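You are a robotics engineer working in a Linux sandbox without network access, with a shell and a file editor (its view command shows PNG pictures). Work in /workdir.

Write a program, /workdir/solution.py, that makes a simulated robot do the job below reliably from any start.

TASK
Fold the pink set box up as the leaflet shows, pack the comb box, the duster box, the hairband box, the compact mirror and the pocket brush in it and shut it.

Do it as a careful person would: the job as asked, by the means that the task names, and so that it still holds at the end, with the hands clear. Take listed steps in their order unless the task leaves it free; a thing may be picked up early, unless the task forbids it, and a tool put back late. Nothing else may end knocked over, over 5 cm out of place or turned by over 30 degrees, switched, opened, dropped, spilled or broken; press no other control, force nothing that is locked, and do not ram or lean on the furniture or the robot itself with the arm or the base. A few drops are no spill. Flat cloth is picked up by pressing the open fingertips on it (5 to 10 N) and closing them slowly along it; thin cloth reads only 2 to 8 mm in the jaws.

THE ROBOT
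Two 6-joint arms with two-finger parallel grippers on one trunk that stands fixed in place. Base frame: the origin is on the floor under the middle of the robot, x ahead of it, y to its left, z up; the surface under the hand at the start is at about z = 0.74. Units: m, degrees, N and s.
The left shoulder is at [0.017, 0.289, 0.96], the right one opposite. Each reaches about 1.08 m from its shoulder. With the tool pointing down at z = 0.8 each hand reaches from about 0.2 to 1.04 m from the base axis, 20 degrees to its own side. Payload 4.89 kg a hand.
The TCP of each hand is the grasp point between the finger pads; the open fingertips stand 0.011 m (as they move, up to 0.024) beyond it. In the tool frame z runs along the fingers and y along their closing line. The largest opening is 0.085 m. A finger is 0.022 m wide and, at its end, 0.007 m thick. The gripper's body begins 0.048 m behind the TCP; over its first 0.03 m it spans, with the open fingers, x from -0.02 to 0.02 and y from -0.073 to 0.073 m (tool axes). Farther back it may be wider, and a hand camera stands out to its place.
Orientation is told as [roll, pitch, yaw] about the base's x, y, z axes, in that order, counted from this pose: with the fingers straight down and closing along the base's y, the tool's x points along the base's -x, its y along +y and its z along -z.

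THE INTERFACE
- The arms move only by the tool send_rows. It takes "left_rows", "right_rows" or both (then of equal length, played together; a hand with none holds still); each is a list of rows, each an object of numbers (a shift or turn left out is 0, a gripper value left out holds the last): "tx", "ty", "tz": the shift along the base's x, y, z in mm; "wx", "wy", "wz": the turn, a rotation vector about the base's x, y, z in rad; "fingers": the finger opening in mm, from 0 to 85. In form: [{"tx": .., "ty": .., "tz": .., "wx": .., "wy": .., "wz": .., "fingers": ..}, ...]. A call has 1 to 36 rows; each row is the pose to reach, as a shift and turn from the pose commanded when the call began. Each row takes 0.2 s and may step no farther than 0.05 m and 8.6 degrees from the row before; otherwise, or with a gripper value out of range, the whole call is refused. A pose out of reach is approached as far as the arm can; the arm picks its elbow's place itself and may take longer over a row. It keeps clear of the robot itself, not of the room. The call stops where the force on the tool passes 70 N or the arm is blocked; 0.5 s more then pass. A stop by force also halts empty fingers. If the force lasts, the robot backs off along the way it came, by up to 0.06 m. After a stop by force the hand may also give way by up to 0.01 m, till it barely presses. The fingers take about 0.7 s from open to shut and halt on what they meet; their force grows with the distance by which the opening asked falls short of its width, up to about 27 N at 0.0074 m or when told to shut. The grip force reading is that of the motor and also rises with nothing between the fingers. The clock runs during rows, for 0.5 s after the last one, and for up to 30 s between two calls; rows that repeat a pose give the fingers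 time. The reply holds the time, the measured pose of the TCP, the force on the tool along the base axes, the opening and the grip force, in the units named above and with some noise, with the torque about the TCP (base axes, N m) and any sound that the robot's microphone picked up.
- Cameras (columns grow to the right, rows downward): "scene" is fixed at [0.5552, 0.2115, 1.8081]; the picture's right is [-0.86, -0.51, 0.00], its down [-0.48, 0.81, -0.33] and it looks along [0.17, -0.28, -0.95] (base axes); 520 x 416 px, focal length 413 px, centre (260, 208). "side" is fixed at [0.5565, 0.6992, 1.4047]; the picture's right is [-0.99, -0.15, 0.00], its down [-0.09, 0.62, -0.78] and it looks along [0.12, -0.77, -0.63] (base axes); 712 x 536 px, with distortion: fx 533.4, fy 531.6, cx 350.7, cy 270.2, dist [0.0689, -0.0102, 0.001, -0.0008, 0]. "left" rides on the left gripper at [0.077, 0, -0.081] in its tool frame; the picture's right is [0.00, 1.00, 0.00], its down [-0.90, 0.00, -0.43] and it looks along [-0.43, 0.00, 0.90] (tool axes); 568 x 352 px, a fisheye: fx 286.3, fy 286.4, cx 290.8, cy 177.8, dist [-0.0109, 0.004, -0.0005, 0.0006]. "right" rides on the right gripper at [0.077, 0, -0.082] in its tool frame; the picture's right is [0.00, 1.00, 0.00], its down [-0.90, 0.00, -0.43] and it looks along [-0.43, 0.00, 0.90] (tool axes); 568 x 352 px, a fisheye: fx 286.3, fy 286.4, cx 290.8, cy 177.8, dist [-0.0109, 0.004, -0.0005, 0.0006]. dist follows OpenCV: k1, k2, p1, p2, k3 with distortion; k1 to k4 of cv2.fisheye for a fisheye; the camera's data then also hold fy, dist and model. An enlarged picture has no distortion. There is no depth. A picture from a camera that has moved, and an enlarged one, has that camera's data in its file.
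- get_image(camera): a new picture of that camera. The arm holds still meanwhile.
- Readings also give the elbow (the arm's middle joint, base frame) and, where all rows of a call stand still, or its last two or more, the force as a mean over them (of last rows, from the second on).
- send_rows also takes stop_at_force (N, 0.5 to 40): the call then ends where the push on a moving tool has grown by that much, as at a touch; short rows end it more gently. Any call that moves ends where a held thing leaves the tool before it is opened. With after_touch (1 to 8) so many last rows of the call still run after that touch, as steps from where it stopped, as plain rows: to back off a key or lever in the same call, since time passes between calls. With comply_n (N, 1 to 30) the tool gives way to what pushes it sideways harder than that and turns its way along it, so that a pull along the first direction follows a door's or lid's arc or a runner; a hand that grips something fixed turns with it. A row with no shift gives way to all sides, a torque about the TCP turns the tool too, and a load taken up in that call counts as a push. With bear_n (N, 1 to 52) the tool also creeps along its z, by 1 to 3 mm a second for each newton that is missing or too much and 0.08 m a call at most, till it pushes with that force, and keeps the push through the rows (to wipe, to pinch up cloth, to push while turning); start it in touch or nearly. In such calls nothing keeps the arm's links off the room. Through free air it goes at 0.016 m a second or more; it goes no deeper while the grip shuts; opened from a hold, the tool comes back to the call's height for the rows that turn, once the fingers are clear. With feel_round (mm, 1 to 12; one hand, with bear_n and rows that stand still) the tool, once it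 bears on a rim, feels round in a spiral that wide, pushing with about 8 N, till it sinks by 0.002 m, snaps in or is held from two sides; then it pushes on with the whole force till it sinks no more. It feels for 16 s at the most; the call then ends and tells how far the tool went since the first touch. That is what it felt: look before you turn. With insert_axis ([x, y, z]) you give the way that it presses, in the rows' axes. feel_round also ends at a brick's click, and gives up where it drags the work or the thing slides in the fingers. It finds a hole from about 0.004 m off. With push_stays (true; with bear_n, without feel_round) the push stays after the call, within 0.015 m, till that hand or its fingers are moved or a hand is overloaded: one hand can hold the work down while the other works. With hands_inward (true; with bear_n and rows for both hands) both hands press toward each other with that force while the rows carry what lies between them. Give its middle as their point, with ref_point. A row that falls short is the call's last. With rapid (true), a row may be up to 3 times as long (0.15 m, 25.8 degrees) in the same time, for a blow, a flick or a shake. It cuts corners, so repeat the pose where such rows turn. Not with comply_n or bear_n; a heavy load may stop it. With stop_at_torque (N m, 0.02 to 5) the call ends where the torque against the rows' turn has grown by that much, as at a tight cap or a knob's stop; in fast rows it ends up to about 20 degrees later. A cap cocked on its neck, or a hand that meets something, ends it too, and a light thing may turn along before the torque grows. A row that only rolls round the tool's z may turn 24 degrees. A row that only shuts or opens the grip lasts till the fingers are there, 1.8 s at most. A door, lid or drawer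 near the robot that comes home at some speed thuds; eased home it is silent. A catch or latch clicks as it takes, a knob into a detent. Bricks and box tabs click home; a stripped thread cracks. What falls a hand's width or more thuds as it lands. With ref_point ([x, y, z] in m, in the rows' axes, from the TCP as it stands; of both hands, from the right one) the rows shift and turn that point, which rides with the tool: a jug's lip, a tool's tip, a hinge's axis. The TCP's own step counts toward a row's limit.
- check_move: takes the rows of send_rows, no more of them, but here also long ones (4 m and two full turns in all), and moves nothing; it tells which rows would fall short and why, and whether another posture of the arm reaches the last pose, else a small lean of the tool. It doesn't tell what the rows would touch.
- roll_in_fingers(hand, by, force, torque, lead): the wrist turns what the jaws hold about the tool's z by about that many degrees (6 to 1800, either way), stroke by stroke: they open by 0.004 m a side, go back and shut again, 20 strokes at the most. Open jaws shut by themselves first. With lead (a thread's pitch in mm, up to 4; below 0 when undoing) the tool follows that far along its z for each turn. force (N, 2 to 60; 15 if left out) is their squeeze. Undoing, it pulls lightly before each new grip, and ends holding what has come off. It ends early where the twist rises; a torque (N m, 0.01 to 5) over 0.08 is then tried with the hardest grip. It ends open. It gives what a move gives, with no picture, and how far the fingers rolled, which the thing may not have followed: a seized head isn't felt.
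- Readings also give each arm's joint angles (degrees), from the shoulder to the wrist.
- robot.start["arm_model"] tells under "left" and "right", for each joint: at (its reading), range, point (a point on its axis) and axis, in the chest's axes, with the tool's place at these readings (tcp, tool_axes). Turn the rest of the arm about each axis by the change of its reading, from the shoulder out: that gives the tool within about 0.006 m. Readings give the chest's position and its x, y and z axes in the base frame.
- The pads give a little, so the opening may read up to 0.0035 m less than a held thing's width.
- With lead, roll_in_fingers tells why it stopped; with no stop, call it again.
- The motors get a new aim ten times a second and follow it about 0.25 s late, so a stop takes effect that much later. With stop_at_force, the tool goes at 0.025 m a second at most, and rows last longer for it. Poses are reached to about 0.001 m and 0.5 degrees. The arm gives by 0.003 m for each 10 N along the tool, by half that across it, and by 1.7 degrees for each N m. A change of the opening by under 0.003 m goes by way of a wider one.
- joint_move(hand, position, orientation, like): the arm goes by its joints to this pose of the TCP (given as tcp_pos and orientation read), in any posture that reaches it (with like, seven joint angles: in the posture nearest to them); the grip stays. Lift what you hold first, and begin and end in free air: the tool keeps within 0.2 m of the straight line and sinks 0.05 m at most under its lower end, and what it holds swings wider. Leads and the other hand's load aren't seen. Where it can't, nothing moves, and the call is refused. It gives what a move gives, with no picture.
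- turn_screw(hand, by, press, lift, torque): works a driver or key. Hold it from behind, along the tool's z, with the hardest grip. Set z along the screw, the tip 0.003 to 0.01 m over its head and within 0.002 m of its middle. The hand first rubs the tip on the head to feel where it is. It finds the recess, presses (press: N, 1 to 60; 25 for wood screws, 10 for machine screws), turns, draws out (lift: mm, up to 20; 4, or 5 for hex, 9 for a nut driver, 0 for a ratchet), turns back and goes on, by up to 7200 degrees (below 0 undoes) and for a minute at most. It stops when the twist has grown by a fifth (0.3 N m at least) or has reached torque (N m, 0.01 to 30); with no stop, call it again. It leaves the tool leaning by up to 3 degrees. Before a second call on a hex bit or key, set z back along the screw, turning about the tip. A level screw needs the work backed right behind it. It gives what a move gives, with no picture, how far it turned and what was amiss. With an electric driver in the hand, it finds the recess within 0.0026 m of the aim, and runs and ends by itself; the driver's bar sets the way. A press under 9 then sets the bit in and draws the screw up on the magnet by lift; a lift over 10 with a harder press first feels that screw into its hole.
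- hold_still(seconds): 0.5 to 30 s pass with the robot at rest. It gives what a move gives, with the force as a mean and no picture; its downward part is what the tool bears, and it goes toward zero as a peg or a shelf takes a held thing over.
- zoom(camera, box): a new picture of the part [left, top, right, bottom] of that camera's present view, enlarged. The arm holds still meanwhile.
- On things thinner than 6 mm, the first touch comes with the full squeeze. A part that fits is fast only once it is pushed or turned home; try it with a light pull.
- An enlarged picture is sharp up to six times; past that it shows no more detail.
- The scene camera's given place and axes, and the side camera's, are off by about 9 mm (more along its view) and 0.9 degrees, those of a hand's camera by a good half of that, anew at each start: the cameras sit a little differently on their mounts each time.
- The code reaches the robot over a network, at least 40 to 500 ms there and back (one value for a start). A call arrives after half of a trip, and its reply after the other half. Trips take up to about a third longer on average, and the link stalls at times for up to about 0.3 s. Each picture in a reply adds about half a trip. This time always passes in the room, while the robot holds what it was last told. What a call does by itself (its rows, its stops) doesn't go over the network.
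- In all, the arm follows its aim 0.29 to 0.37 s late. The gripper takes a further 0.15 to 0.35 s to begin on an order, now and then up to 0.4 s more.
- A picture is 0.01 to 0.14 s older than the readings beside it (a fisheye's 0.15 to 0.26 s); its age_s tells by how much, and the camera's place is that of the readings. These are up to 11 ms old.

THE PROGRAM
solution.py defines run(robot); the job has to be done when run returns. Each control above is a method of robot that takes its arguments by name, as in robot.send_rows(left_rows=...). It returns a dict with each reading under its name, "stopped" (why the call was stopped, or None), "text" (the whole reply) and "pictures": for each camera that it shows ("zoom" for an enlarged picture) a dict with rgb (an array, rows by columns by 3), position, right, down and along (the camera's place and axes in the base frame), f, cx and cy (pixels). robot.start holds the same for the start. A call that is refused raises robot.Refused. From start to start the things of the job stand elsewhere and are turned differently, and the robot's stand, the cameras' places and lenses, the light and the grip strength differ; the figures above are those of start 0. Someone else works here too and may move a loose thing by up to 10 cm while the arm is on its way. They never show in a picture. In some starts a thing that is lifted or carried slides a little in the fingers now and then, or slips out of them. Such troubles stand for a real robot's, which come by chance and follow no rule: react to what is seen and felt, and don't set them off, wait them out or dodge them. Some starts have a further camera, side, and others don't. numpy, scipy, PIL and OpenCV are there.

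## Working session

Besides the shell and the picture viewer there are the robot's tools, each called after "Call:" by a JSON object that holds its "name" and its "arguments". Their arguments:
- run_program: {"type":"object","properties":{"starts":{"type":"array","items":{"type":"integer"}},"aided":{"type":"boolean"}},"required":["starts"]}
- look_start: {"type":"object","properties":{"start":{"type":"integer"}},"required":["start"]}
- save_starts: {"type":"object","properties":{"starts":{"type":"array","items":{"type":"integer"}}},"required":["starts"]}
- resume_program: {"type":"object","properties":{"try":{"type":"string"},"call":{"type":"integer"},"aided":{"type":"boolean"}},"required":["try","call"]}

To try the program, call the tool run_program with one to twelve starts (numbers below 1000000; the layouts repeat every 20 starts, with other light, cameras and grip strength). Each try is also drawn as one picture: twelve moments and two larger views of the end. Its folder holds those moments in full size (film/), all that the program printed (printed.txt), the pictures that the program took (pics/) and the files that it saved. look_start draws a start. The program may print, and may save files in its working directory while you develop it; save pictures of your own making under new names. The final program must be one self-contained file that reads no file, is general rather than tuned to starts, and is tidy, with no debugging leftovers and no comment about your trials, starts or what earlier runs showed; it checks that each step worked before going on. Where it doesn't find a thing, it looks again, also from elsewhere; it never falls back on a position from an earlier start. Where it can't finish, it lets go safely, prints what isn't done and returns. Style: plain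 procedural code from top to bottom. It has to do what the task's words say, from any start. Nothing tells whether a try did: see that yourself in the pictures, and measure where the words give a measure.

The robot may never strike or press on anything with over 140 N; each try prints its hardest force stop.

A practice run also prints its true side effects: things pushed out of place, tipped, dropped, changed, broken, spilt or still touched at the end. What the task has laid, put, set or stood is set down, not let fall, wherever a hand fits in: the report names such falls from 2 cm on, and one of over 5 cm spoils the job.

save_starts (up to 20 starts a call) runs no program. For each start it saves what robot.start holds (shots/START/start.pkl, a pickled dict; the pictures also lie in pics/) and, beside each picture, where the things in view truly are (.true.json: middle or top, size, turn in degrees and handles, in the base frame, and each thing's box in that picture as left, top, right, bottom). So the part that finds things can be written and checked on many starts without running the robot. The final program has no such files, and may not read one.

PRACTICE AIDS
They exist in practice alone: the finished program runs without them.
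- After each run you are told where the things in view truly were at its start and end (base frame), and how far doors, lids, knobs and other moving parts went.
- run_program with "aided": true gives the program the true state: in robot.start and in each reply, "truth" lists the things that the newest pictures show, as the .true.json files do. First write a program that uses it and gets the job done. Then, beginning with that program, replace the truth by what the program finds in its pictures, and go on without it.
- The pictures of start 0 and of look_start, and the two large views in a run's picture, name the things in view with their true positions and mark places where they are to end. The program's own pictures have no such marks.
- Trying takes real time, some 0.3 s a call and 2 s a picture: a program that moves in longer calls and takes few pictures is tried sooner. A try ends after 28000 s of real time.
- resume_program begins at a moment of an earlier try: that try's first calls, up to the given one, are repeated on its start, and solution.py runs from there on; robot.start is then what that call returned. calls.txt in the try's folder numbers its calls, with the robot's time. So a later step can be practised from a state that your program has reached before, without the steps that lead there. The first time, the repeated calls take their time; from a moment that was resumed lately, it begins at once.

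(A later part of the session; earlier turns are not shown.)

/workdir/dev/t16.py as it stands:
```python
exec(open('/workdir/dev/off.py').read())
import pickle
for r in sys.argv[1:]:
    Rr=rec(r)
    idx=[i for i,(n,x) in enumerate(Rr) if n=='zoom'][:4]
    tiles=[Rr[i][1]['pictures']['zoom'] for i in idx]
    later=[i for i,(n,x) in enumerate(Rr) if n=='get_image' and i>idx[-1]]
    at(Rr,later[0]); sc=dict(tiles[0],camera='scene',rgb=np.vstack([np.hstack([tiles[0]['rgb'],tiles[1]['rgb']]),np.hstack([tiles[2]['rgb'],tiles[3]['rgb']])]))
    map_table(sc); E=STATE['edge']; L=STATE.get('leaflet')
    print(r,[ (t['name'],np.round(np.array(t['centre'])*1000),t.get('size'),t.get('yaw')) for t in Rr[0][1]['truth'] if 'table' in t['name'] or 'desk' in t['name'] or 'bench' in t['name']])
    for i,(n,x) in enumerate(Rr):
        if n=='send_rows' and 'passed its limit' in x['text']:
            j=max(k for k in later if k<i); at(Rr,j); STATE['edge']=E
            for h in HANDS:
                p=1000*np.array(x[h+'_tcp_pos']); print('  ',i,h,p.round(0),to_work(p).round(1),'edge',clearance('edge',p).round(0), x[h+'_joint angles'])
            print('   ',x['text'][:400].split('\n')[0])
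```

Call:
{"name": "run_program", "arguments": {"starts": [21,37,22,27,39,43,44,46,48,50,51,54], "aided": true}}

```text
start 21: the program ran to its end; ended at 388 s after 160 calls; force stops 4, the hardest at 70 N; side effects: none; picture: runs/039_start21/film.png
truly, at the start (base frame, m): pink set box middle [0.612, -0.014, 0.741], turned 177.0 degrees; comb box middle [0.514, -0.47, 0.748], turned -163.0 degrees; pink set box inside top [0.612, -0.016, 0.742], turned 177.0 degrees; duster box middle [0.833, -0.181, 0.753], turned 12.0 degrees; hairband box middle [0.549, -0.372, 0.752], turned 141.0 degrees; compact mirror middle [0.539, 0.407, 0.748], turned 50.0 degrees; pocket brush middle [0.712, 0.349, 0.752], turned -75.0 degrees; pink set box lid flap middle [0.594, -0.335, 0.741], turned to -0.0 degrees (shut 90.0, open 0.0); pink set box left lid wing middle [0.722, -0.242, 0.741], turned to 0.0 degrees (shut 90.0, open 0.0); pink set box lid middle [0.599, -0.232, 0.741], turned to -0.0 degrees (shut 90.0, open 0.0); pink set box inner wall middle [0.621, 0.152, 0.741], turned to -0.0 degrees (shut 90.0, open 0.0); pink set box wall top middle [0.62, 0.125, 0.741], turned to -0.0 degrees (shut 90.0, open 0.0); pink set box left back ear middle [0.737, -0.132, 0.741], turned to 0.0 degrees (shut 90.0, open 0.0); pink set box front wall middle [0.618, 0.096, 0.741], turned to -0.0 degrees (shut 90.0, open 0.0); pink set box right front ear middle [0.486, 0.104, 0.741], turned to -0.0 degrees (shut 90.0, open 0.0); pink set box right lid wing middle [0.476, -0.228, 0.741], turned to 0.0 degrees (shut 90.0, open 0.0)
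truly, at the end (base frame, m): pink set box middle [0.563, -0.015, 0.741], turned 176.0 degrees; comb box middle [0.514, -0.47, 0.748], turned -163.0 degrees; pink set box inside top [0.563, -0.016, 0.742], turned 176.0 degrees; duster box middle [0.833, -0.181, 0.753], turned 12.0 degrees; hairband box middle [0.638, -0.472, 0.751], turned 140.0 degrees; compact mirror middle [0.539, 0.407, 0.748], turned 50.0 degrees; pocket brush middle [0.712, 0.349, 0.752], turned -75.0 degrees
truly, parts that move: pink set box lid flap turns from 90 (shut) to 0 (open) degrees: -0 at the start, -0 to 0.1 on the way, 0.1 at the end; pink set box left lid wing turns from 90 (shut) to 0 (open) degrees: 0 at the start, 0 to 161 on the way, 92.8 at the end; pink set box lid turns from 90 (shut) to 0 (open) degrees: -0 at the start, -0.3 to 0.2 on the way, 0 at the end; pink set box inner wall turns from 90 (shut) to 0 (open) degrees: -0 at the start, -0 to 133.6 on the way, 93.4 at the end; pink set box wall top turns from 90 (shut) to 0 (open) degrees: -0 at the start, -0 to 88.2 on the way, 85.8 at the end; pink set box left back ear turns from 90 (shut) to 0 (open) degrees: 0 at the start, -27.7 to 160.7 on the way, 90.9 at the end; pink set box front wall turns from 90 (shut) to 0 (open) degrees: -0 at the start, -0 to 90.6 on the way, 89.5 at the end; pink set box right front ear turns from 90 (shut) to 0 (open) degrees: -0 at the start, -22.1 to 156.1 on the way, 89.6 at the end
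Trying to fold the near wing: stopped in row 4 (right hand): the force on the tool passed its limit at 70 N (the readings are from after the stop); the commanded pose is now the measured one
Trying to fold the near wing: stopped in row 18 (right hand): the force on the tool passed its limit at 70 N (the readings are from after the stop); the commanded pose is now the measured one
Trying to fold the near wing: stopped in row 4 (right hand): the force on the tool passed its limit at 70 N (the readings are from after the stop); the commanded pose is now the measured one
Trying to fold the near wing: stopped in row 3 (right hand): the force on the tool passed its limit at 70 N (the readings are from after the stop); the commanded pose is now the measured one
Not done: fold the near wing, fold the flap, pack the comb box, pack the duster box, pack the hairband box, pack the compact mirror, pack the pocket brush, raise the lid, shut the lid

start 37: the program ran to its end; ended at 619 s after 268 calls; force stops 0; side effects: none; picture: runs/039_start37/film.png
truly, at the start (base frame, m): pink set box middle [0.723, -0.2, 0.741], turned 14.0 degrees; comb box middle [0.958, -0.404, 0.748], turned -40.0 degrees; pink set box inside top [0.722, -0.199, 0.742], turned 14.0 degrees; duster box middle [0.66, -0.535, 0.753], turned 176.0 degrees; hairband box middle [0.564, -0.482, 0.751], turned 113.0 degrees; compact mirror middle [0.62, 0.216, 0.748], turned 164.0 degrees; pocket brush middle [0.734, 0.234, 0.752], turned 166.0 degrees; pink set box lid flap middle [0.646, 0.111, 0.741], turned to 0.0 degrees (shut 90.0, open 0.0); pink set box left lid wing middle [0.55, -0.015, 0.741], turned to 0.0 degrees (shut 90.0, open 0.0); pink set box lid middle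 [0.671, 0.011, 0.741], turned to 0.0 degrees (shut 90.0, open 0.0); pink set box left back ear middle [0.568, -0.125, 0.741], turned to 0.0 degrees (shut 90.0, open 0.0); pink set box left front ear middle [0.621, -0.34, 0.741], turned to -0.0 degrees (shut 90.0, open 0.0); pink set box back wall middle [0.696, -0.093, 0.741], turned to -0.0 degrees (shut 90.0, open 0.0); pink set box right lid wing middle [0.79, 0.044, 0.741], turned to 0.0 degrees (shut 90.0, open 0.0); pink set box left side middle [0.594, -0.232, 0.741], turned to 0.0 degrees (shut 90.0, open 0.0); pink set box right back ear middle [0.824, -0.062, 0.741], turned to 0.0 degrees (shut 90.0, open 0.0)
truly, at the end (base frame, m): pink set box middle [0.667, -0.145, 0.741], turned 13.0 degrees; comb box middle [0.63, -0.158, 0.75], turned 15.0 degrees; pink set box inside top [0.667, -0.144, 0.742], turned 13.0 degrees; duster box middle [0.637, -0.201, 0.755], turned -167.0 degrees; hairband box middle [0.726, -0.173, 0.753], turned -77.0 degrees; compact mirror middle [0.706, -0.098, 0.75], turned 100.0 degrees; pocket brush middle [0.616, -0.113, 0.754], turned -167.0 degrees
truly, parts that move: pink set box lid flap turns from 90 (shut) to 0 (open) degrees: 0 at the start, 0 to 105.9 on the way, 85.6 at the end; pink set box left lid wing turns from 90 (shut) to 0 (open) degrees: 0 at the start, 0 to 159.2 on the way, 91.3 at the end; pink set box lid turns from 90 (shut) to 0 (open) degrees: 0 at the start, -0.9 to 94.3 on the way, 94.3 at the end; pink set box left back ear turns from 90 (shut) to 0 (open) degrees: 0 at the start, -27 to 161.5 on the way, 89.6 at the end; pink set box left front ear turns from 90 (shut) to 0 (open) degrees: -0 at the start, -27 to 154 on the way, 89.6 at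 the end; pink set box back wall turns from 90 (shut) to 0 (open) degrees: -0 at the start, -0.1 to 90.5 on the way, 87.9 at the end; pink set box right lid wing turns from 90 (shut) to 0 (open) degrees: 0 at the start, 0 to 162.4 on the way, 93.2 at the end; pink set box left side turns from 90 (shut) to 0 (open) degrees: 0 at the start, 0 to 148.7 on the way, 89.5 at the end
The box is folded, packed and shut.

start 22: the program ran to its end; ended at 571 s after 269 calls; force stops 0; side effects: none; picture: runs/039_start22/film.png
truly, at the start (base frame, m): pink set box middle [0.545, -0.058, 0.741], turned 171.0 degrees; comb box middle [0.464, -0.305, 0.75], turned 27.0 degrees; pink set box inside top [0.544, -0.059, 0.742], turned 171.0 degrees; duster box middle [0.616, -0.368, 0.755], turned 150.0 degrees; hairband box middle [0.711, -0.495, 0.751], turned 52.0 degrees; compact mirror middle [0.488, 0.253, 0.748], turned 101.0 degrees; pocket brush middle [0.747, 0.332, 0.752], turned 139.0 degrees; pink set box inner wall middle [0.571, 0.107, 0.741], turned to 0.0 degrees (shut 90.0, open 0.0); pink set box wall top middle [0.566, 0.08, 0.741], turned to 0.0 degrees (shut 90.0, open 0.0); pink set box front wall middle [0.562, 0.052, 0.741], turned to -0.0 degrees (shut 90.0, open 0.0); pink set box left front ear middle [0.692, 0.032, 0.741], turned to 0.0 degrees (shut 90.0, open 0.0); pink set box lid flap middle [0.494, -0.374, 0.741], turned to 0.0 degrees (shut 90.0, open 0.0); pink set box left lid wing middle [0.632, -0.296, 0.741], turned to -0.0 degrees (shut 90.0, open 0.0); pink set box right front ear middle [0.432, 0.073, 0.741], turned to -0.0 degrees (shut 90.0, open 0.0); pink set box lid middle [0.511, -0.273, 0.741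], turned to -0.0 degrees (shut 90.0, open 0.0); pink set box left side middle [0.675, -0.078, 0.741], turned to 0.0 degrees (shut 90.0, open 0.0)
truly, at the end (base frame, m): pink set box middle [0.554, -0.052, 0.741], turned 173.0 degrees; comb box middle [0.525, -0.045, 0.75], turned -6.0 degrees; pink set box inside top [0.553, -0.053, 0.742], turned 173.0 degrees; duster box middle [0.52, -0.016, 0.755], turned 174.0 degrees; hairband box middle [0.606, -0.039, 0.753], turned 82.0 degrees; compact mirror middle [0.596, -0.091, 0.75], turned 48.0 degrees; pocket brush middle [0.531, -0.099, 0.754], turned 154.0 degrees; pink set box lid flap middle [0.525, -0.277, 0.898], turned to 47.4 degrees (shut 90.0, open 0.0); gift tray middle [0.63, 0.845, 0.751], turned -90.0 degrees; folded blue t-shirt middle [0.666, 0.845, 0.774], turned -89.0 degrees
truly, parts that move: pink set box inner wall turns from 90 (shut) to 0 (open) degrees: 0 at the start, 0 to 139.5 on the way, 91.1 at the end; pink set box wall top turns from 90 (shut) to 0 (open) degrees: 0 at the start, 0 to 88.4 on the way, 46.3 at the end; pink set box front wall turns from 90 (shut) to 0 (open) degrees: -0 at the start, -0 to 90.7 on the way, 88.3 at the end; pink set box left front ear turns from 90 (shut) to 0 (open) degrees: 0 at the start, -27.7 to 158.9 on the way, 89.4 at the end; pink set box lid flap turns from 90 (shut) to 0 (open) degrees: 0 at the start, 0 to 100.1 on the way, 47.4 at the end; pink set box left lid wing turns from 90 (shut) to 0 (open) degrees: -0 at the start, -0 to 161.1 on the way, 92.7 at the end; pink set box right front ear turns from 90 (shut) to 0 (open) degrees: -0 at the start, -36.2 to 155.8 on the way, 89.4 at the end; pink set box lid turns from 90 (shut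) to 0 (open) degrees: -0 at the start, -0.4 to 127.2 on the way, 49.8 at the end
Trying to shut the lid: the lid did not stay shut
Trying to shut the lid: the box is not where it was
Trying to shut the lid: the box is not where it was
Trying to shut the lid: the box is not where it was
Not done: shut the lid

start 27: the program ran to its end; ended at 601 s after 253 calls; force stops 0; side effects: none; picture: runs/039_start27/film.png
truly, at the start (base frame, m): pink set box middle [0.619, -0.036, 0.741], turned -159.0 degrees; comb box middle [0.695, -0.559, 0.748], turned -33.0 degrees; pink set box inside top [0.62, -0.038, 0.742], turned -159.0 degrees; duster box middle [0.482, -0.358, 0.753], turned 95.0 degrees; hairband box middle [0.6, -0.359, 0.752], turned 107.0 degrees; compact mirror middle [0.573, 0.395, 0.748], turned -120.0 degrees; pocket brush middle [0.735, 0.258, 0.752], turned -124.0 degrees; pink set box inner wall middle [0.559, 0.119, 0.741], turned to -0.0 degrees (shut 90.0, open 0.0); pink set box wall top middle [0.569, 0.093, 0.741], turned to -0.0 degrees (shut 90.0, open 0.0); pink set box front wall middle [0.579, 0.067, 0.741], turned to -0.0 degrees (shut 90.0, open 0.0); pink set box right front ear middle [0.456, 0.02, 0.741], turned to -0.0 degrees (shut 90.0, open 0.0); pink set box left front ear middle [0.702, 0.115, 0.741], turned to -0.0 degrees (shut 90.0, open 0.0); pink set box right lid wing middle [0.585, -0.287, 0.741], turned to -0.0 degrees (shut 90.0, open 0.0); pink set box right side middle [0.496, -0.084, 0.741], turned to 0.0 degrees (shut 90.0, open 0.0); pink set box lid middle [0.698, -0.239, 0.741], turned to -0.0 degrees (shut 90.0, open 0.0); pink set box left side middle [0.742, 0.012, 0.741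], turned to -0.0 degrees (shut 90.0, open 0.0)
truly, at the end (base frame, m): pink set box middle [0.608, -0.033, 0.741], turned -164.0 degrees; comb box middle [0.569, -0.042, 0.75], turned 15.0 degrees; pink set box inside top [0.608, -0.035, 0.742], turned -164.0 degrees; duster box middle [0.555, -0.001, 0.755], turned -163.0 degrees; hairband box middle [0.642, 0.022, 0.753], turned -74.0 degrees; compact mirror middle [0.663, -0.052, 0.75], turned 168.0 degrees; pocket brush middle [0.575, -0.089, 0.754], turned -167.0 degrees; gift tray middle [0.63, 0.845, 0.751], turned -90.0 degrees; folded blue t-shirt middle [0.666, 0.845, 0.774], turned -89.0 degrees
truly, parts that move: pink set box inner wall turns from 90 (shut) to 0 (open) degrees: -0 at the start, -0 to 138.1 on the way, 95 at the end; pink set box wall top turns from 90 (shut) to 0 (open) degrees: -0 at the start, -0 to 88.1 on the way, 84.2 at the end; pink set box front wall turns from 90 (shut) to 0 (open) degrees: -0 at the start, -0 to 90.6 on the way, 89.5 at the end; pink set box right front ear turns from 90 (shut) to 0 (open) degrees: -0 at the start, -35.9 to 157.7 on the way, 89.6 at the end; pink set box left front ear turns from 90 (shut) to 0 (open) degrees: -0 at the start, -27.7 to 155.5 on the way, 89.6 at the end; pink set box right lid wing turns from 90 (shut) to 0 (open) degrees: -0 at the start, -0 to 160.8 on the way, 92.5 at the end; pink set box right side turns from 90 (shut) to 0 (open) degrees: 0 at the start, 0 to 151.9 on the way, 90.2 at the end; pink set box lid turns from 90 (shut) to 0 (open) degrees: -0 at the start, -0.9 to 94.3 on the way, 94.3 at the end
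The box is folded, packed and shut.

start 39: the program ran to its end; ended at 616 s after 290 calls; force stops 1, the hardest at 70 N; side effects: none; picture: runs/039_start39/film.png
truly, at the start (base frame, m): pink set box middle [0.637, -0.007, 0.741], turned 161.0 degrees; comb box middle [0.483, -0.323, 0.75], turned 76.0 degrees; pink set box inside top [0.637, -0.008, 0.742], turned 161.0 degrees; duster box middle [0.861, -0.296, 0.753], turned -124.0 degrees; hairband box middle [0.686, -0.383, 0.751], turned 170.0 degrees; compact mirror middle [0.614, 0.354, 0.748], turned -129.0 degrees; pocket brush middle [0.834, 0.357, 0.752], turned 129.0 degrees; pink set box left lid wing middle [0.682, -0.256, 0.741], turned to 0.0 degrees (shut 90.0, open 0.0); pink set box lid flap middle [0.534, -0.311, 0.741], turned to -0.0 degrees (shut 90.0, open 0.0); pink set box lid middle [0.567, -0.213, 0.741], turned to -0.0 degrees (shut 90.0, open 0.0); pink set box left back ear middle [0.726, -0.154, 0.741], turned to 0.0 degrees (shut 90.0, open 0.0); pink set box inner wall middle [0.691, 0.151, 0.741], turned to -0.0 degrees (shut 90.0, open 0.0); pink set box right front ear middle [0.549, 0.141, 0.741], turned to -0.0 degrees (shut 90.0, open 0.0); pink set box wall top middle [0.682, 0.125, 0.741], turned to -0.0 degrees (shut 90.0, open 0.0); pink set box front wall middle [0.673, 0.098, 0.741], turned to -0.0 degrees (shut 90.0, open 0.0); pink set box back wall middle [0.602, -0.112, 0.741], turned to -0.0 degrees (shut 90.0, open 0.0)
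truly, at the end (base frame, m): pink set box middle [0.613, -0.003, 0.741], turned 172.0 degrees; comb box middle [0.581, 0.003, 0.75], turned -7.0 degrees; pink set box inside top [0.613, -0.004, 0.742], turned 172.0 degrees; duster box middle [0.585, 0.032, 0.755], turned 173.0 degrees; hairband box middle [0.666, 0.008, 0.753], turned -98.0 degrees; compact mirror middle [0.657, -0.044, 0.75], turned 161.0 degrees; pocket brush middle [0.58, -0.031, 0.754], turned 175.0 degrees; pink set box wall top middle [0.625, 0.081, 0.795], turned to 45.6 degrees (shut 90.0, open 0.0); pink set box left front ear middle [0.702, 0.068, 0.768], turned to 89.4 degrees (shut 90.0, open 0.0); pink set box inner wall middle [0.622, 0.061, 0.779], turned to 89.4 degrees (shut 90.0, open 0.0); pink set box front wall middle [0.625, 0.082, 0.767], turned to 87.9 degrees (shut 90.0, open 0.0); leaflet middle [0.927, 0.063, 0.873], turned -85.0 degrees; pink set box left side middle [0.72, -0.018, 0.767], turned to 86.7 degrees (shut 90.0, open 0.0); pink set box right front ear middle [0.547, 0.09, 0.768], turned to 89.4 degrees (shut 90.0, open 0.0); pink set box left back ear middle [0.697, -0.074, 0.768], turned to 148.5 degrees (shut 90.0, open 0.0); pink set box right side middle [0.507, 0.012, 0.767], turned to 86.7 degrees (shut 90.0, open 0.0)
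truly, parts that move: pink set box left lid wing turns from 90 (shut) to 0 (open) degrees: 0 at the start, 0 to 162 on the way, 93 at the end; pink set box lid flap turns from 90 (shut) to 0 (open) degrees: -0 at the start, -0 to 100.4 on the way, 47.2 at the end; pink set box lid turns from 90 (shut) to 0 (open) degrees: -0 at the start, -0.3 to 126.2 on the way, 48.1 at the end; pink set box left back ear turns from 90 (shut) to 0 (open) degrees: 0 at the start, -34.8 to 162.4 on the way, 148.5 at the end; pink set box inner wall turns from 90 (shut) to 0 (open) degrees: -0 at the start, -0 to 138.4 on the way, 89.4 at the end; pink set box right front ear turns from 90 (shut) to 0 (open) degrees: -0 at the start, -30.1 to 155.8 on the way, 89.4 at the end; pink set box wall top turns from 90 (shut) to 0 (open) degrees: -0 at the start, -0 to 88.2 on the way, 45.6 at the end; pink set box front wall turns from 90 (shut) to 0 (open) degrees: -0 at the start, -0 to 90.6 on the way, 87.9 at the end
Trying to fold the near wing: stopped in row 4 (right hand): the force on the tool passed its limit at 70 N (the readings are from after the stop); the commanded pose is now the measured one
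Trying to shut the lid: the lid did not stay shut
Trying to shut the lid: a pose was out of reach
Trying to shut the lid: a pose was out of reach
Trying to shut the lid: a pose was out of reach
Not done: shut the lid
The hands could not be taken aside: a pose was out of reach

start 43: the program ran to its end; ended at 545 s after 246 calls; force stops 0; side effects: none; picture: runs/039_start43/film.png
truly, at the start (base frame, m): pink set box middle [0.669, -0.048, 0.741], turned -8.0 degrees; comb box middle [0.845, -0.324, 0.748], turned 35.0 degrees; pink set box inside top [0.669, -0.047, 0.742], turned -8.0 degrees; duster box middle [0.56, -0.439, 0.753], turned 77.0 degrees; hairband box middle [0.687, -0.352, 0.751], turned 45.0 degrees; compact mirror middle [0.568, 0.442, 0.748], turned 123.0 degrees; pocket brush middle [0.76, 0.465, 0.752], turned -30.0 degrees; pink set box left lid wing middle [0.577, 0.188, 0.741], turned to 0.0 degrees (shut 90.0, open 0.0); pink set box lid middle [0.698, 0.167, 0.741], turned to 0.0 degrees (shut 90.0, open 0.0); pink set box left back ear middle [0.553, 0.079, 0.741], turned to 0.0 degrees (shut 90.0, open 0.0); pink set box inner wall middle [0.646, -0.214, 0.741], turned to -0.0 degrees (shut 90.0, open 0.0); pink set box lid flap middle [0.712, 0.27, 0.741], turned to 0.0 degrees (shut 90.0, open 0.0); pink set box wall top middle [0.65, -0.186, 0.741], turned to -0.0 degrees (shut 90.0, open 0.0); pink set box right front ear middle [0.784, -0.176, 0.741], turned to -0.0 degrees (shut 90.0, open 0.0); pink set box back wall middle [0.684, 0.061, 0.741], turned to -0.0 degrees (shut 90.0, open 0.0); pink set box front wall middle [0.654, -0.158, 0.741], turned to -0.0 degrees (shut 90.0, open 0.0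)
truly, at the end (base frame, m): pink set box middle [0.662, -0.049, 0.741], turned -3.0 degrees; comb box middle [0.624, -0.05, 0.75], turned -3.0 degrees; pink set box inside top [0.662, -0.048, 0.742], turned -3.0 degrees; hairband box middle [0.71, -0.093, 0.753], turned 87.0 degrees; compact mirror middle [0.713, -0.014, 0.75], turned 29.0 degrees; pocket brush middle [0.622, -0.005, 0.754], turned -1.0 degrees
truly, parts that move: pink set box left lid wing turns from 90 (shut) to 0 (open) degrees: 0 at the start, 0 to 160.5 on the way, 92.1 at the end; pink set box lid turns from 90 (shut) to 0 (open) degrees: 0 at the start, -0.9 to 94.2 on the way, 94.2 at the end; pink set box left back ear turns from 90 (shut) to 0 (open) degrees: 0 at the start, -26.1 to 157.5 on the way, 89.5 at the end; pink set box inner wall turns from 90 (shut) to 0 (open) degrees: -0 at the start, -0 to 135.2 on the way, 94.6 at the end; pink set box lid flap turns from 90 (shut) to 0 (open) degrees: 0 at the start, 0 to 106.3 on the way, 85.7 at the end; pink set box wall top turns from 90 (shut) to 0 (open) degrees: -0 at the start, -0 to 88.1 on the way, 84.6 at the end; pink set box right front ear turns from 90 (shut) to 0 (open) degrees: -0 at the start, -27.7 to 158 on the way, 89.6 at the end; pink set box back wall turns from 90 (shut) to 0 (open) degrees: -0 at the start, -0.3 to 90.5 on the way, 87.9 at the end
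Trying to fold the near wing: the near wing stands at only 6 degrees
The box is folded, packed and shut.

start 44: the program ran to its end; ended at 662 s after 264 calls; force stops 1, the hardest at 70 N; side effects: none; picture: runs/039_start44/film.png
truly, at the start (base frame, m): pink set box middle [0.636, -0.21, 0.741], turned 10.0 degrees; comb box middle [0.667, -0.562, 0.748], turned -31.0 degrees; pink set box inside top [0.636, -0.209, 0.742], turned 10.0 degrees; duster box middle [0.737, -0.457, 0.753], turned -18.0 degrees; hairband box middle [0.576, -0.483, 0.751], turned 5.0 degrees; compact mirror middle [0.693, 0.347, 0.748], turned -156.0 degrees; pocket brush middle [0.637, 0.248, 0.752], turned -168.0 degrees; pink set box lid flap middle [0.58, 0.106, 0.741], turned to 0.0 degrees (shut 90.0, open 0.0); pink set box lid middle [0.598, 0.004, 0.741], turned to 0.0 degrees (shut 90.0, open 0.0); pink set box left lid wing middle [0.476, -0.013, 0.741], turned to 0.0 degrees (shut 90.0, open 0.0); pink set box left front ear middle [0.525, -0.343, 0.741], turned to -0.0 degrees (shut 90.0, open 0.0); pink set box right lid wing middle [0.719, 0.029, 0.741], turned to 0.0 degrees (shut 90.0, open 0.0); pink set box inner wall middle [0.665, -0.374, 0.741], turned to -0.0 degrees (shut 90.0, open 0.0); pink set box back wall middle [0.617, -0.101, 0.741], turned to -0.0 degrees (shut 90.0, open 0.0); pink set box wall top middle [0.66, -0.347, 0.741], turned to -0.0 degrees (shut 90.0, open 0.0); pink set box front wall middle [0.655, -0.319, 0.741], turned to -0.0 degrees (shut 90.0, open 0.0)
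truly, at the end (base frame, m): pink set box middle [0.614, -0.195, 0.741], turned 9.0 degrees; comb box middle [0.576, -0.201, 0.75], turned 9.0 degrees; pink set box inside top [0.614, -0.193, 0.742], turned 9.0 degrees; duster box middle [0.583, -0.245, 0.755], turned 9.0 degrees; hairband box middle [0.672, -0.226, 0.753], turned 99.0 degrees; compact mirror middle [0.658, -0.149, 0.75], turned 132.0 degrees; pocket brush middle [0.565, -0.158, 0.754], turned -169.0 degrees; gift tray middle [0.63, 0.745, 0.751], turned -90.0 degrees; folded blue t-shirt middle [0.666, 0.745, 0.774], turned -89.0 degrees; folded pink t-shirt middle [0.668, 0.741, 0.754], turned -91.0 degrees
truly, parts that move: pink set box lid flap turns from 90 (shut) to 0 (open) degrees: 0 at the start, 0 to 107.8 on the way, 86 at the end; pink set box lid turns from 90 (shut) to 0 (open) degrees: 0 at the start, -0.2 to 94 on the way, 94 at the end; pink set box left lid wing turns from 90 (shut) to 0 (open) degrees: 0 at the start, 0 to 160.5 on the way, 92.8 at the end; pink set box left front ear turns from 90 (shut) to 0 (open) degrees: -0 at the start, -27.7 to 155.8 on the way, 89.6 at the end; pink set box right lid wing turns from 90 (shut) to 0 (open) degrees: 0 at the start, 0 to 161.2 on the way, 93.4 at the end; pink set box inner wall turns from 90 (shut) to 0 (open) degrees: -0 at the start, -0 to 138.8 on the way, 94.2 at the end; pink set box back wall turns from 90 (shut) to 0 (open) degrees: -0 at the start, -0.1 to 90.5 on the way, 88.1 at the end; pink set box wall top turns from 90 (shut) to 0 (open) degrees: -0 at the start, -0 to 88.1 on the way, 85 at the end
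Trying to fold the first side wall: stopped in row 4 (right hand): the force on the tool passed its limit at 70 N (the readings are from after the stop); the commanded pose is now the measured one
Trying to pack the hairband box: it slipped out of the fingers
The box is folded, packed and shut.

start 46: the program ran to its end; ended at 605 s after 254 calls; force stops 0; side effects: none; picture: runs/039_start46/film.png
truly, at the start (base frame, m): pink set box middle [0.652, 0.089, 0.741], turned 150.0 degrees; comb box middle [0.856, -0.504, 0.748], turned 144.0 degrees; pink set box inside top [0.651, 0.088, 0.742], turned 150.0 degrees; duster box middle [0.869, -0.382, 0.753], turned -28.0 degrees; hairband box middle [0.593, -0.32, 0.751], turned -73.0 degrees; compact mirror middle [0.612, 0.335, 0.748], turned 163.0 degrees; pocket brush middle [0.775, 0.342, 0.752], turned -178.0 degrees; pink set box right front ear middle [0.594, 0.252, 0.741], turned to -0.0 degrees (shut 90.0, open 0.0); pink set box right side middle [0.537, 0.155, 0.741], turned to 0.0 degrees (shut 90.0, open 0.0); pink set box lid flap middle [0.491, -0.188, 0.741], turned to 0.0 degrees (shut 90.0, open 0.0); pink set box front wall middle [0.707, 0.185, 0.741], turned to -0.0 degrees (shut 90.0, open 0.0); pink set box lid middle [0.542, -0.099, 0.741], turned to 0.0 degrees (shut 90.0, open 0.0); pink set box wall top middle [0.721, 0.209, 0.741], turned to -0.0 degrees (shut 90.0, open 0.0); pink set box right back ear middle [0.482, 0.06, 0.741], turned to 0.0 degrees (shut 90.0, open 0.0); pink set box left lid wing middle [0.647, -0.164, 0.741], turned to 0.0 degrees (shut 90.0, open 0.0); pink set box inner wall middle [0.735, 0.234, 0.741], turned to -0.0 degrees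 (shut 90.0, open 0.0)
truly, at the end (base frame, m): pink set box middle [0.638, 0.091, 0.741], turned 165.0 degrees; comb box middle [0.608, 0.105, 0.75], turned 164.0 degrees; pink set box inside top [0.638, 0.089, 0.742], turned 165.0 degrees; duster box middle [0.611, 0.147, 0.755], turned -15.0 degrees; hairband box middle [0.696, 0.115, 0.753], turned 76.0 degrees; compact mirror middle [0.677, 0.049, 0.75], turned 61.0 degrees; pocket brush middle [0.582, 0.061, 0.754], turned 162.0 degrees
truly, parts that move: pink set box right front ear turns from 90 (shut) to 0 (open) degrees: -0 at the start, -27.9 to 156.6 on the way, 89.6 at the end; pink set box right side turns from 90 (shut) to 0 (open) degrees: 0 at the start, 0 to 150.2 on the way, 89.5 at the end; pink set box lid flap turns from 90 (shut) to 0 (open) degrees: 0 at the start, 0 to 103.3 on the way, 85.6 at the end; pink set box front wall turns from 90 (shut) to 0 (open) degrees: -0 at the start, -0 to 90.6 on the way, 89.5 at the end; pink set box lid turns from 90 (shut) to 0 (open) degrees: 0 at the start, -0.2 to 94.3 on the way, 94.3 at the end; pink set box wall top turns from 90 (shut) to 0 (open) degrees: -0 at the start, -0 to 88.1 on the way, 85.3 at the end; pink set box right back ear turns from 90 (shut) to 0 (open) degrees: 0 at the start, -27.8 to 158.2 on the way, 89.5 at the end; pink set box left lid wing turns from 90 (shut) to 0 (open) degrees: 0 at the start, 0 to 160.5 on the way, 92.2 at the end
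Trying to fold the first side wall: the near wall stands at only 2 degrees
The box is folded, packed and shut.

start 48: the program ran to its end; ended at 553 s after 228 calls; force stops 0; side effects: none; picture: runs/039_start48/film.png
truly, at the start (base frame, m): pink set box middle [0.571, -0.067, 0.741], turned 163.0 degrees; comb box middle [0.798, -0.436, 0.748], turned 48.0 degrees; pink set box inside top [0.57, -0.068, 0.742], turned 163.0 degrees; duster box middle [0.552, -0.497, 0.753], turned 75.0 degrees; hairband box middle [0.524, -0.379, 0.753], turned 59.0 degrees; compact mirror middle [0.534, 0.268, 0.748], turned 17.0 degrees; pocket brush middle [0.742, 0.269, 0.752], turned -137.0 degrees; pink set box wall top middle [0.61, 0.066, 0.741], turned to -0.0 degrees (shut 90.0, open 0.0); pink set box inner wall middle [0.618, 0.093, 0.741], turned to -0.0 degrees (shut 90.0, open 0.0); pink set box front wall middle [0.602, 0.039, 0.741], turned to -0.0 degrees (shut 90.0, open 0.0); pink set box right front ear middle [0.476, 0.077, 0.741], turned to -0.0 degrees (shut 90.0, open 0.0); pink set box right side middle [0.444, -0.029, 0.741], turned to -0.0 degrees (shut 90.0, open 0.0); pink set box left front ear middle [0.729, 0.002, 0.741], turned to -0.0 degrees (shut 90.0, open 0.0); pink set box left side middle [0.697, -0.105, 0.741], turned to 0.0 degrees (shut 90.0, open 0.0); pink set box lid flap middle [0.479, -0.374, 0.741], turned to -0.0 degrees (shut 90.0, open 0.0); pink set box back wall middle [0.539, -0.173, 0.741], turned to -0.0 degrees (shut 90.0, open 0.0)
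truly, at the end (base frame, m): pink set box middle [0.577, -0.068, 0.741], turned 164.0 degrees; comb box middle [0.54, -0.052, 0.75], turned -17.0 degrees; pink set box inside top [0.577, -0.069, 0.742], turned 164.0 degrees; duster box middle [0.553, -0.011, 0.755], turned -16.0 degrees; hairband box middle [0.634, -0.047, 0.753], turned 74.0 degrees; compact mirror middle [0.612, -0.113, 0.75], turned -71.0 degrees; pocket brush middle [0.525, -0.098, 0.754], turned 161.0 degrees
truly, parts that move: pink set box wall top turns from 90 (shut) to 0 (open) degrees: -0 at the start, -0 to 88.2 on the way, 84.8 at the end; pink set box inner wall turns from 90 (shut) to 0 (open) degrees: -0 at the start, -0 to 138.5 on the way, 94.3 at the end; pink set box front wall turns from 90 (shut) to 0 (open) degrees: -0 at the start, -0 to 90.6 on the way, 89.5 at the end; pink set box right front ear turns from 90 (shut) to 0 (open) degrees: -0 at the start, -27.7 to 155.7 on the way, 89.6 at the end; pink set box right side turns from 90 (shut) to 0 (open) degrees: -0 at the start, -0 to 150 on the way, 89.7 at the end; pink set box left front ear turns from 90 (shut) to 0 (open) degrees: -0 at the start, -27.7 to 157.4 on the way, 89.6 at the end; pink set box left side turns from 90 (shut) to 0 (open) degrees: 0 at the start, 0 to 149.9 on the way, 90.1 at the end; pink set box lid flap turns from 90 (shut) to 0 (open) degrees: -0 at the start, -0 to 110.9 on the way, 85.6 at the end
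The box is folded, packed and shut.

start 50: the program ran to its end; ended at 556 s after 241 calls; force stops 0; side effects: none; picture: runs/039_start50/film.png
truly, at the start (base frame, m): pink set box middle [0.69, -0.173, 0.741], turned 14.0 degrees; comb box middle [0.869, -0.52, 0.748], turned -96.0 degrees; pink set box inside top [0.69, -0.172, 0.742], turned 14.0 degrees; duster box middle [0.778, -0.426, 0.753], turned 93.0 degrees; hairband box middle [0.605, -0.471, 0.751], turned 132.0 degrees; compact mirror middle [0.685, 0.298, 0.748], turned -19.0 degrees; pocket brush middle [0.872, 0.374, 0.752], turned -125.0 degrees; pink set box lid flap middle [0.611, 0.138, 0.741], turned to 0.0 degrees (shut 90.0, open 0.0); pink set box lid middle [0.636, 0.038, 0.741], turned to 0.0 degrees (shut 90.0, open 0.0); pink set box right lid wing middle [0.755, 0.072, 0.741], turned to 0.0 degrees (shut 90.0, open 0.0); pink set box left lid wing middle [0.516, 0.011, 0.741], turned to 0.0 degrees (shut 90.0, open 0.0); pink set box back wall middle [0.663, -0.066, 0.741], turned to -0.0 degrees (shut 90.0, open 0.0); pink set box right back ear middle [0.791, -0.034, 0.741], turned to 0.0 degrees (shut 90.0, open 0.0); pink set box left back ear middle [0.535, -0.099, 0.741], turned to 0.0 degrees (shut 90.0, open 0.0); pink set box right side middle [0.818, -0.14, 0.741], turned to 0.0 degrees (shut 90.0, open 0.0)
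truly, at the end (base frame, m): pink set box middle [0.663, -0.15, 0.741], turned 13.0 degrees; comb box middle [0.629, -0.161, 0.75], turned 14.0 degrees; pink set box inside top [0.663, -0.149, 0.742], turned 13.0 degrees; duster box middle [0.634, -0.204, 0.755], turned -167.0 degrees; hairband box middle [0.72, -0.176, 0.753], turned -77.0 degrees; compact mirror middle [0.704, -0.103, 0.75], turned -87.0 degrees; pocket brush middle [0.613, -0.117, 0.754], turned -169.0 degrees
truly, parts that move: pink set box lid flap turns from 90 (shut) to 0 (open) degrees: 0 at the start, -0.1 to 102.5 on the way, 85.8 at the end; pink set box lid turns from 90 (shut) to 0 (open) degrees: 0 at the start, -0.2 to 94.1 on the way, 94.1 at the end; pink set box right lid wing turns from 90 (shut) to 0 (open) degrees: 0 at the start, 0 to 161.6 on the way, 92.7 at the end; pink set box left lid wing turns from 90 (shut) to 0 (open) degrees: 0 at the start, 0 to 161.7 on the way, 92.8 at the end; pink set box back wall turns from 90 (shut) to 0 (open) degrees: -0 at the start, -0.1 to 90.5 on the way, 88 at the end; pink set box right back ear turns from 90 (shut) to 0 (open) degrees: 0 at the start, -27.7 to 160.5 on the way, 90.4 at the end; pink set box left back ear turns from 90 (shut) to 0 (open) degrees: 0 at the start, -27.7 to 154.8 on the way, 89.5 at the end; pink set box right side turns from 90 (shut) to 0 (open) degrees: 0 at the start, 0 to 150.1 on the way, 89.5 at the end
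The box is folded, packed and shut.

start 51: the program ran to its end; ended at 538 s after 230 calls; force stops 0; side effects: none; picture: runs/039_start51/film.png
truly, at the start (base frame, m): pink set box middle [0.679, 0.159, 0.741], turned 162.0 degrees; comb box middle [0.719, -0.364, 0.748], turned 169.0 degrees; pink set box inside top [0.679, 0.158, 0.742], turned 162.0 degrees; duster box middle [0.506, -0.296, 0.753], turned 103.0 degrees; hairband box middle [0.805, -0.23, 0.751], turned -42.0 degrees; compact mirror middle [0.568, 0.443, 0.748], turned 58.0 degrees; pocket brush middle [0.7, 0.472, 0.752], turned -32.0 degrees; pink set box right front ear middle [0.59, 0.307, 0.741], turned to -0.0 degrees (shut 90.0, open 0.0); pink set box inner wall middle [0.732, 0.318, 0.741], turned to -0.0 degrees (shut 90.0, open 0.0); pink set box wall top middle [0.723, 0.291, 0.741], turned to -0.0 degrees (shut 90.0, open 0.0); pink set box front wall middle [0.714, 0.264, 0.741], turned to -0.0 degrees (shut 90.0, open 0.0); pink set box lid flap middle [0.578, -0.145, 0.741], turned to 0.0 degrees (shut 90.0, open 0.0); pink set box right side middle [0.554, 0.201, 0.741], turned to 0.0 degrees (shut 90.0, open 0.0); pink set box left lid wing middle [0.726, -0.09, 0.741], turned to 0.0 degrees (shut 90.0, open 0.0); pink set box lid middle [0.61, -0.047, 0.741], turned to 0.0 degrees (shut 90.0, open 0.0); pink set box left front ear middle [0.84, 0.223, 0.741], turned to -0.0 degrees (shut 90.0, open 0.0)
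truly, at the end (base frame, m): pink set box middle [0.665, 0.112, 0.741], turned 176.0 degrees; comb box middle [0.626, 0.12, 0.75], turned 177.0 degrees; pink set box inside top [0.664, 0.111, 0.742], turned 176.0 degrees; duster box middle [0.626, 0.161, 0.755], turned -3.0 degrees; hairband box middle [0.716, 0.146, 0.753], turned 86.0 degrees; compact mirror middle [0.71, 0.075, 0.75], turned -38.0 degrees; pocket brush middle [0.619, 0.071, 0.754], turned -2.0 degrees
truly, parts that move: pink set box right front ear turns from 90 (shut) to 0 (open) degrees: -0 at the start, -27.7 to 93 on the way, 89.6 at the end; pink set box inner wall turns from 90 (shut) to 0 (open) degrees: -0 at the start, -0 to 138.1 on the way, 94 at the end; pink set box wall top turns from 90 (shut) to 0 (open) degrees: -0 at the start, -0 to 88.1 on the way, 85.2 at the end; pink set box front wall turns from 90 (shut) to 0 (open) degrees: -0 at the start, -0 to 90.7 on the way, 89.5 at the end; pink set box lid flap turns from 90 (shut) to 0 (open) degrees: 0 at the start, 0 to 109.2 on the way, 85.7 at the end; pink set box right side turns from 90 (shut) to 0 (open) degrees: 0 at the start, 0 to 149.5 on the way, 89.5 at the end; pink set box left lid wing turns from 90 (shut) to 0 (open) degrees: 0 at the start, 0 to 162.9 on the way, 93.7 at the end; pink set box lid turns from 90 (shut) to 0 (open) degrees: 0 at the start, -0.5 to 94.2 on the way, 94.2 at the end
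The box is folded, packed and shut.

start 54: the program ran to its end; ended at 564 s after 258 calls; force stops 0; side effects: none; picture: runs/039_start54/film.png
truly, at the start (base frame, m): pink set box middle [0.641, -0.034, 0.741], turned 171.0 degrees; comb box middle [0.564, -0.443, 0.748], turned 78.0 degrees; pink set box inside top [0.641, -0.035, 0.742], turned 171.0 degrees; duster box middle [0.946, -0.357, 0.753], turned 47.0 degrees; hairband box middle [0.911, -0.478, 0.751], turned -51.0 degrees; compact mirror middle [0.588, 0.223, 0.748], turned 15.0 degrees; pocket brush middle [0.728, 0.32, 0.752], turned 104.0 degrees; pink set box lid flap middle [0.591, -0.35, 0.741], turned to 0.0 degrees (shut 90.0, open 0.0); pink set box lid middle [0.607, -0.249, 0.741], turned to 0.0 degrees (shut 90.0, open 0.0); pink set box right front ear middle [0.528, 0.097, 0.741], turned to -0.0 degrees (shut 90.0, open 0.0); pink set box right lid wing middle [0.485, -0.233, 0.741], turned to 0.0 degrees (shut 90.0, open 0.0); pink set box wall top middle [0.663, 0.104, 0.741], turned to -0.0 degrees (shut 90.0, open 0.0); pink set box front wall middle [0.658, 0.076, 0.741], turned to -0.0 degrees (shut 90.0, open 0.0); pink set box inner wall middle [0.667, 0.131, 0.741], turned to -0.0 degrees (shut 90.0, open 0.0); pink set box right side middle [0.511, -0.013, 0.741], turned to 0.0 degrees (shut 90.0, open 0.0); pink set box left lid wing middle [0.728, -0.271, 0.741], turned to 0.0 degrees (shut 90.0, open 0.0)
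truly, at the end (base frame, m): pink set box middle [0.648, -0.031, 0.741], turned 173.0 degrees; comb box middle [0.611, -0.021, 0.75], turned -7.0 degrees; pink set box inside top [0.648, -0.032, 0.742], turned 173.0 degrees; duster box middle [0.614, 0.02, 0.755], turned -7.0 degrees; hairband box middle [0.703, 0.0, 0.753], turned 83.0 degrees; compact mirror middle [0.692, -0.071, 0.75], turned -65.0 degrees; pocket brush middle [0.598, -0.07, 0.754], turned 170.0 degrees
truly, parts that move: pink set box lid flap turns from 90 (shut) to 0 (open) degrees: 0 at the start, 0 to 113.5 on the way, 86.1 at the end; pink set box lid turns from 90 (shut) to 0 (open) degrees: 0 at the start, -0.3 to 93.9 on the way, 93.9 at the end; pink set box right front ear turns from 90 (shut) to 0 (open) degrees: -0 at the start, -40.9 to 157.4 on the way, 89.6 at the end; pink set box right lid wing turns from 90 (shut) to 0 (open) degrees: 0 at the start, 0 to 160.5 on the way, 92.3 at the end; pink set box wall top turns from 90 (shut) to 0 (open) degrees: -0 at the start, -0 to 88.2 on the way, 85.3 at the end; pink set box front wall turns from 90 (shut) to 0 (open) degrees: -0 at the start, -0 to 90.7 on the way, 89.5 at the end; pink set box inner wall turns from 90 (shut) to 0 (open) degrees: -0 at the start, -0 to 139.3 on the way, 93.8 at the end; pink set box right side turns from 90 (shut) to 0 (open) degrees: 0 at the start, 0 to 152.9 on the way, 90.7 at the end
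Trying to make room: it slipped out of the fingers
Trying to pack the duster box: it slipped out of the fingers
Trying to pack the compact mirror: it slipped out of the fingers
The box is folded, packed and shut.
```

```bash
cd /workdir; c(){ sed -e 's/ t=[0-9.]*//' | cut -c1-${1:-130}; }; for s in 22 39 27; do echo == $s; awk '/steady_box/{f=1} f{print} /PRINT/{if(f) exit}' runs/039_start$s/log.txt | grep -v 'pic\|park' | c | head -34; done
```

```text
== 22
[213] steady_box F(-3,-1,10) 
[214] raise_lid F(-2,-0,10) 
[215] raise_lid F(-3,-1,10) B(-0,3,0) w=2.1 flap=81
[216] raise_lid F(-1,-4,8) w=2.1 flap=32 lid=58
[217] raise_lid F(-0,-3,10) 
[218] raise_lid F(0,-0,6) w=2.1 flap=54 lid=23
[219] raise_lid F(0,-0,6) 
[220] raise_lid F(-0,-1,6) Ns=89
   > seen back wall 18.0
[222] shut_lid F(-0,-1,5) 
[223] shut_lid F(-0,-1,4) 
[224] shut_lid F(-0,-1,5) lid=111 Nw=114 Fw=108
[225] shut_lid 
[226] shut_lid lid=124 Nw=111
[227] shut_lid 
[228] shut_lid 
[229] shut_lid B(1,-2,12) Nw=129 Fw=114
[230] shut_lid B(-4,-1,23) wt=79 iw=100 lid=126 Nw=133 Fw=118
[231] shut_lid B(-2,-4,16) wt=60 fw=89 iw=102 Nw=138 Fw=120
[232] shut_lid B(-7,25,44) wt=45 iw=112 flap=51 Nw=150 Fw=135
[233] shut_lid F(0,-4,-0) B(-4,21,41) iw=114 flap=58 Fw=146
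[234] shut_lid lid=81 iw=91 Nw=95 Fw=93
[235] look 
   > box True sup=0.66 [554. -51. -97.] err=(-0.1,-0.7,-0.51)
[238] shut_lid lid=49 bw=2 Nbe=135 Fbe=146 Fs=86 Ns=87
   > seen lid 42.0
PRINT Trying to shut the lid: the lid did not stay shut
== 39
[244] steady_box F(-3,-1,10) 
[245] raise_lid F(-3,-1,10) 
[246] raise_lid F(-2,-1,10) w=1.8 flap=79
[247] raise_lid F(-0,-6,9) w=1.8 flap=32 lid=55
[248] raise_lid F(-0,-3,9) 
[249] raise_lid F(-1,-0,4) w=1.8 flap=53 lid=26
[250] raise_lid F(-0,-0,5) lid=23
[251] raise_lid F(-0,-1,5) 
   > seen back wall 18.0
[253] shut_lid F(-1,-1,6) 
[254] shut_lid F(0,-1,4) 
[255] shut_lid F(-0,-0,5) lid=108 Nw=113 Fw=105
[256] shut_lid 
[257] shut_lid lid=124 Nw=108
[258] shut_lid 
[259] shut_lid 
[260] shut_lid B(-1,-2,12) Nw=115 Fw=112
[261] shut_lid B(-3,-2,20) wt=80 iw=99 lid=126 Nw=118 Fw=118
[262] shut_lid B(1,-2,6) wt=50 fw=88 iw=93
[263] shut_lid F(1,-4,-0) B(-3,27,39) wt=46 iw=112 flap=48 Fw=126 Nw=126
[264] shut_lid F(1,-5,-0) B(-2,22,39) iw=114 flap=55
[265] shut_lid flap=58 wt=45 lid=80 iw=90 Nw=92 Fw=93
[266] look 
   > box True sup=0.71 [612.  -2. -98.] err=(-1.6,-0.8,0.34)
[269] shut_lid lid=46 flap=56 bw=5 Fbe=148 Nbe=153 Ns=87 Fs=87
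   > seen lid 42.0
PRINT Trying to shut the lid: the lid did not stay shut
== 27
[226] steady_box F(1,-1,10) 
[227] raise_lid F(0,-1,11) 
[228] raise_lid F(0,-1,12) B(0,-4,1) w=1.9 flap=78
[229] raise_lid F(0,0,12) w=1.9 flap=42 lid=12
[230] raise_lid F(0,-0,11) 
[231] raise_lid F(0,-0,11) w=1.9 flap=61 lid=0
[232] raise_lid F(-0,-1,10) flap=58
[233] raise_lid F(-0,-1,11) 
   > seen back wall 18.0
[235] shut_lid F(-1,-1,10) 
[236] shut_lid F(-1,-1,10) 
[237] shut_lid F(-0,-2,10) lid=18
[238] shut_lid bw=90
[239] shut_lid lid=65
[240] shut_lid flap=68
[241] shut_lid B(-1,-1,3) flap=108 lid=73
[242] shut_lid B(2,2,4) flap=104 lid=82 bw=87
[243] shut_lid lid=87 flap=91
[244] shut_lid 
[245] shut_lid B(-2,7,19) lid=92 flap=89
[246] shut_lid B(-2,7,19) 
[247] shut_lid lid=94 flap=86
[248] look 
   > box True sup=0.85 [607. -32. -74.] err=(-0.2,-1.6,0.00)
[251] shut_lid Nbe=90
   > seen lid 94.0
PRINT The box is folded, packed and shut.
```

```bash
cd /workdir; c(){ sed -e 's/ t=[0-9.]*//' -e 's/: the force on the tool passed.*//' | cut -c1-${1:-130}; }; python3 dev/t16.py 039_start21 039_start39 039_start44 | grep -v time_s | cut -c1-150; grep -B3 PRINT runs/039_start21/log.txt | c; for s in 43 46; do echo == $s; grep -m1 -B11 PRINT runs/039_start$s/log.txt | c; done
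```

```text
039_start21 []
   122 left [ 554. -158.  767.] [ -1.4 144.4  27.1] edge 209.0 [36.4, 47.8, 0.0, 82.1, 136.3, 80.9, -56.3]
   122 right [ 386. -256.  764.] [-163.8  250.6   23.7] edge 41.0 [5.3, 13.9, 0.0, 145.4, 159.3, 90.2, 8.7]
   133 left [ 554. -160.  767.] [ -0.5 145.8  27.3] edge 209.0 [36.3, 47.9, 0.0, 82.2, 136.5, 80.3, -56.6]
   133 right [ 386. -253.  764.] [-163.1  248.5   23.9] edge 41.0 [5.8, 13.9, 0.0, 145.4, 159.5, 90.1, 9.4]
   145 left [ 555. -161.  767.] [  0.4 146.6  27.3] edge 210.0 [36.3, 48.0, 0.0, 81.7, 136.1, 80.3, -56.7]
   145 right [ 387. -255.  764.] [-162.1  250.9   23.7] edge 42.0 [5.2, 13.9, 0.0, 145.3, 159.2, 90.0, 8.9]
   157 left [ 555. -160.  767.] [1.00e-01 1.46e+02 2.73e+01] edge 210.0 [36.4, 48.0, 0.0, 81.7, 136.0, 80.7, -56.4]
   157 right [ 385. -256.  764.] [-164.5  251.5   23.8] edge 40.0 [5.1, 13.7, 0.0, 145.8, 159.5, 89.8, 8.6]
039_start39 []
   145 left [ 590. -149.  767.] [  1.3 144.2  27.4] edge 195.0 [34.0, 49.9, 0.0, 77.5, 132.6, 80.2, -64.0]
   145 right [ 413. -232.  764.] [-162.5  252.2   23.9] edge 18.0 [8.4, 16.9, 0.0, 140.2, 157.1, 89.8, 17.1]
039_start44 []
   41 left [ 625. -135.  768.] [ 1.8 75.4 27.6] edge 230.0 [32.2, 51.0, 0.0, 76.1, 134.8, 81.7, -47.3]
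   41 right [ 475. -290.  764.] [-172.8  -51.9   23.9] edge 80.0 [-0.6, 19.9, 0.0, 134.7, 154.6, 90.0, -10.2]
   > box True sup=0.97 [564. -14. -94.] err=(1.0,-1.1,-0.03) far wing=92
[121] catch_edge F(-4,1,16) 
[122] catch_edge B(3,1,3) stopped in row 4 (right hand)
PRINT Trying to fold the near wing: stopped in row 4 (right hand)
--
   > box True sup=0.97 [564. -14. -94.] err=(1.3,-1.0,-0.02)
[132] hold F(-7,-1,18) 
[133] catch_edge stopped in row 18 (right hand)
PRINT Trying to fold the near wing: stopped in row 18 (right hand)
--
[143] hold F(-4,1,19) 
[144] catch_edge F(-4,2,20) B(-1,0,6) 
[145] catch_edge F(-1,-1,3) stopped in row 4 (right hand)
PRINT Trying to fold the near wing: stopped in row 4 (right hand)
--
[155] hold F(-4,-3,15) 
[156] catch_edge F(-4,-4,16) B(0,-0,3) 
[157] catch_edge stopped in row 3 (right hand)
PRINT Trying to fold the near wing: stopped in row 3 (right hand)
PRINT Not done: fold the near wing, fold the flap, pack the comb box, pack the duster box, pack the hairband box, pack the compact
== 43
   > box True sup=0.97 [662. -50.  90.] err=(-0.1,-1.2,-0.16) far wing=92
[110] catch_edge B(-3,1,8) F(-3,-2,14) 
[111] catch_edge B(-10,-9,10) F(-2,0,14) 
[112] overfold F(4,-1,13) Nw=8
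[113] overfold F(4,-1,13) 
[114] overfold F(5,-1,13) 
[115] look F(4,-1,13) 
[116] look pic left 
   > box True sup=0.76 [660. -50.  87.] err=(0.5,-1.4,-0.13)
   > seen near wing 5.0
   > box True sup=0.97 [659. -50.  87.] err=(0.2,-1.4,-0.19) near wing=6
PRINT Trying to fold the near wing: the near wing stands at only 6 degrees
== 46
[39] hold B(-5,3,14) 
[40] catch_edge F(-2,1,6) B(-4,2,13) 
[41] catch_edge F(-8,-5,7) B(-3,3,13) 
[42] overfold B(1,2,13) 
[43] overfold B(1,2,13) 
[44] overfold B(2,2,12) 
[45] look B(1,2,13) 
[46] look pic left 
   > box True sup=0.64 [ 654.   89. -121.] err=(-0.8,-0.7,0.12)
   > seen near wall 5.0
   > box True sup=0.99 [ 655.   89. -121.] err=(-0.8,-0.6,0.15) near wall=2 near front ear=-1 near back ear=-0
PRINT Trying to fold the first side wall: the near wall stands at only 2 degrees
```

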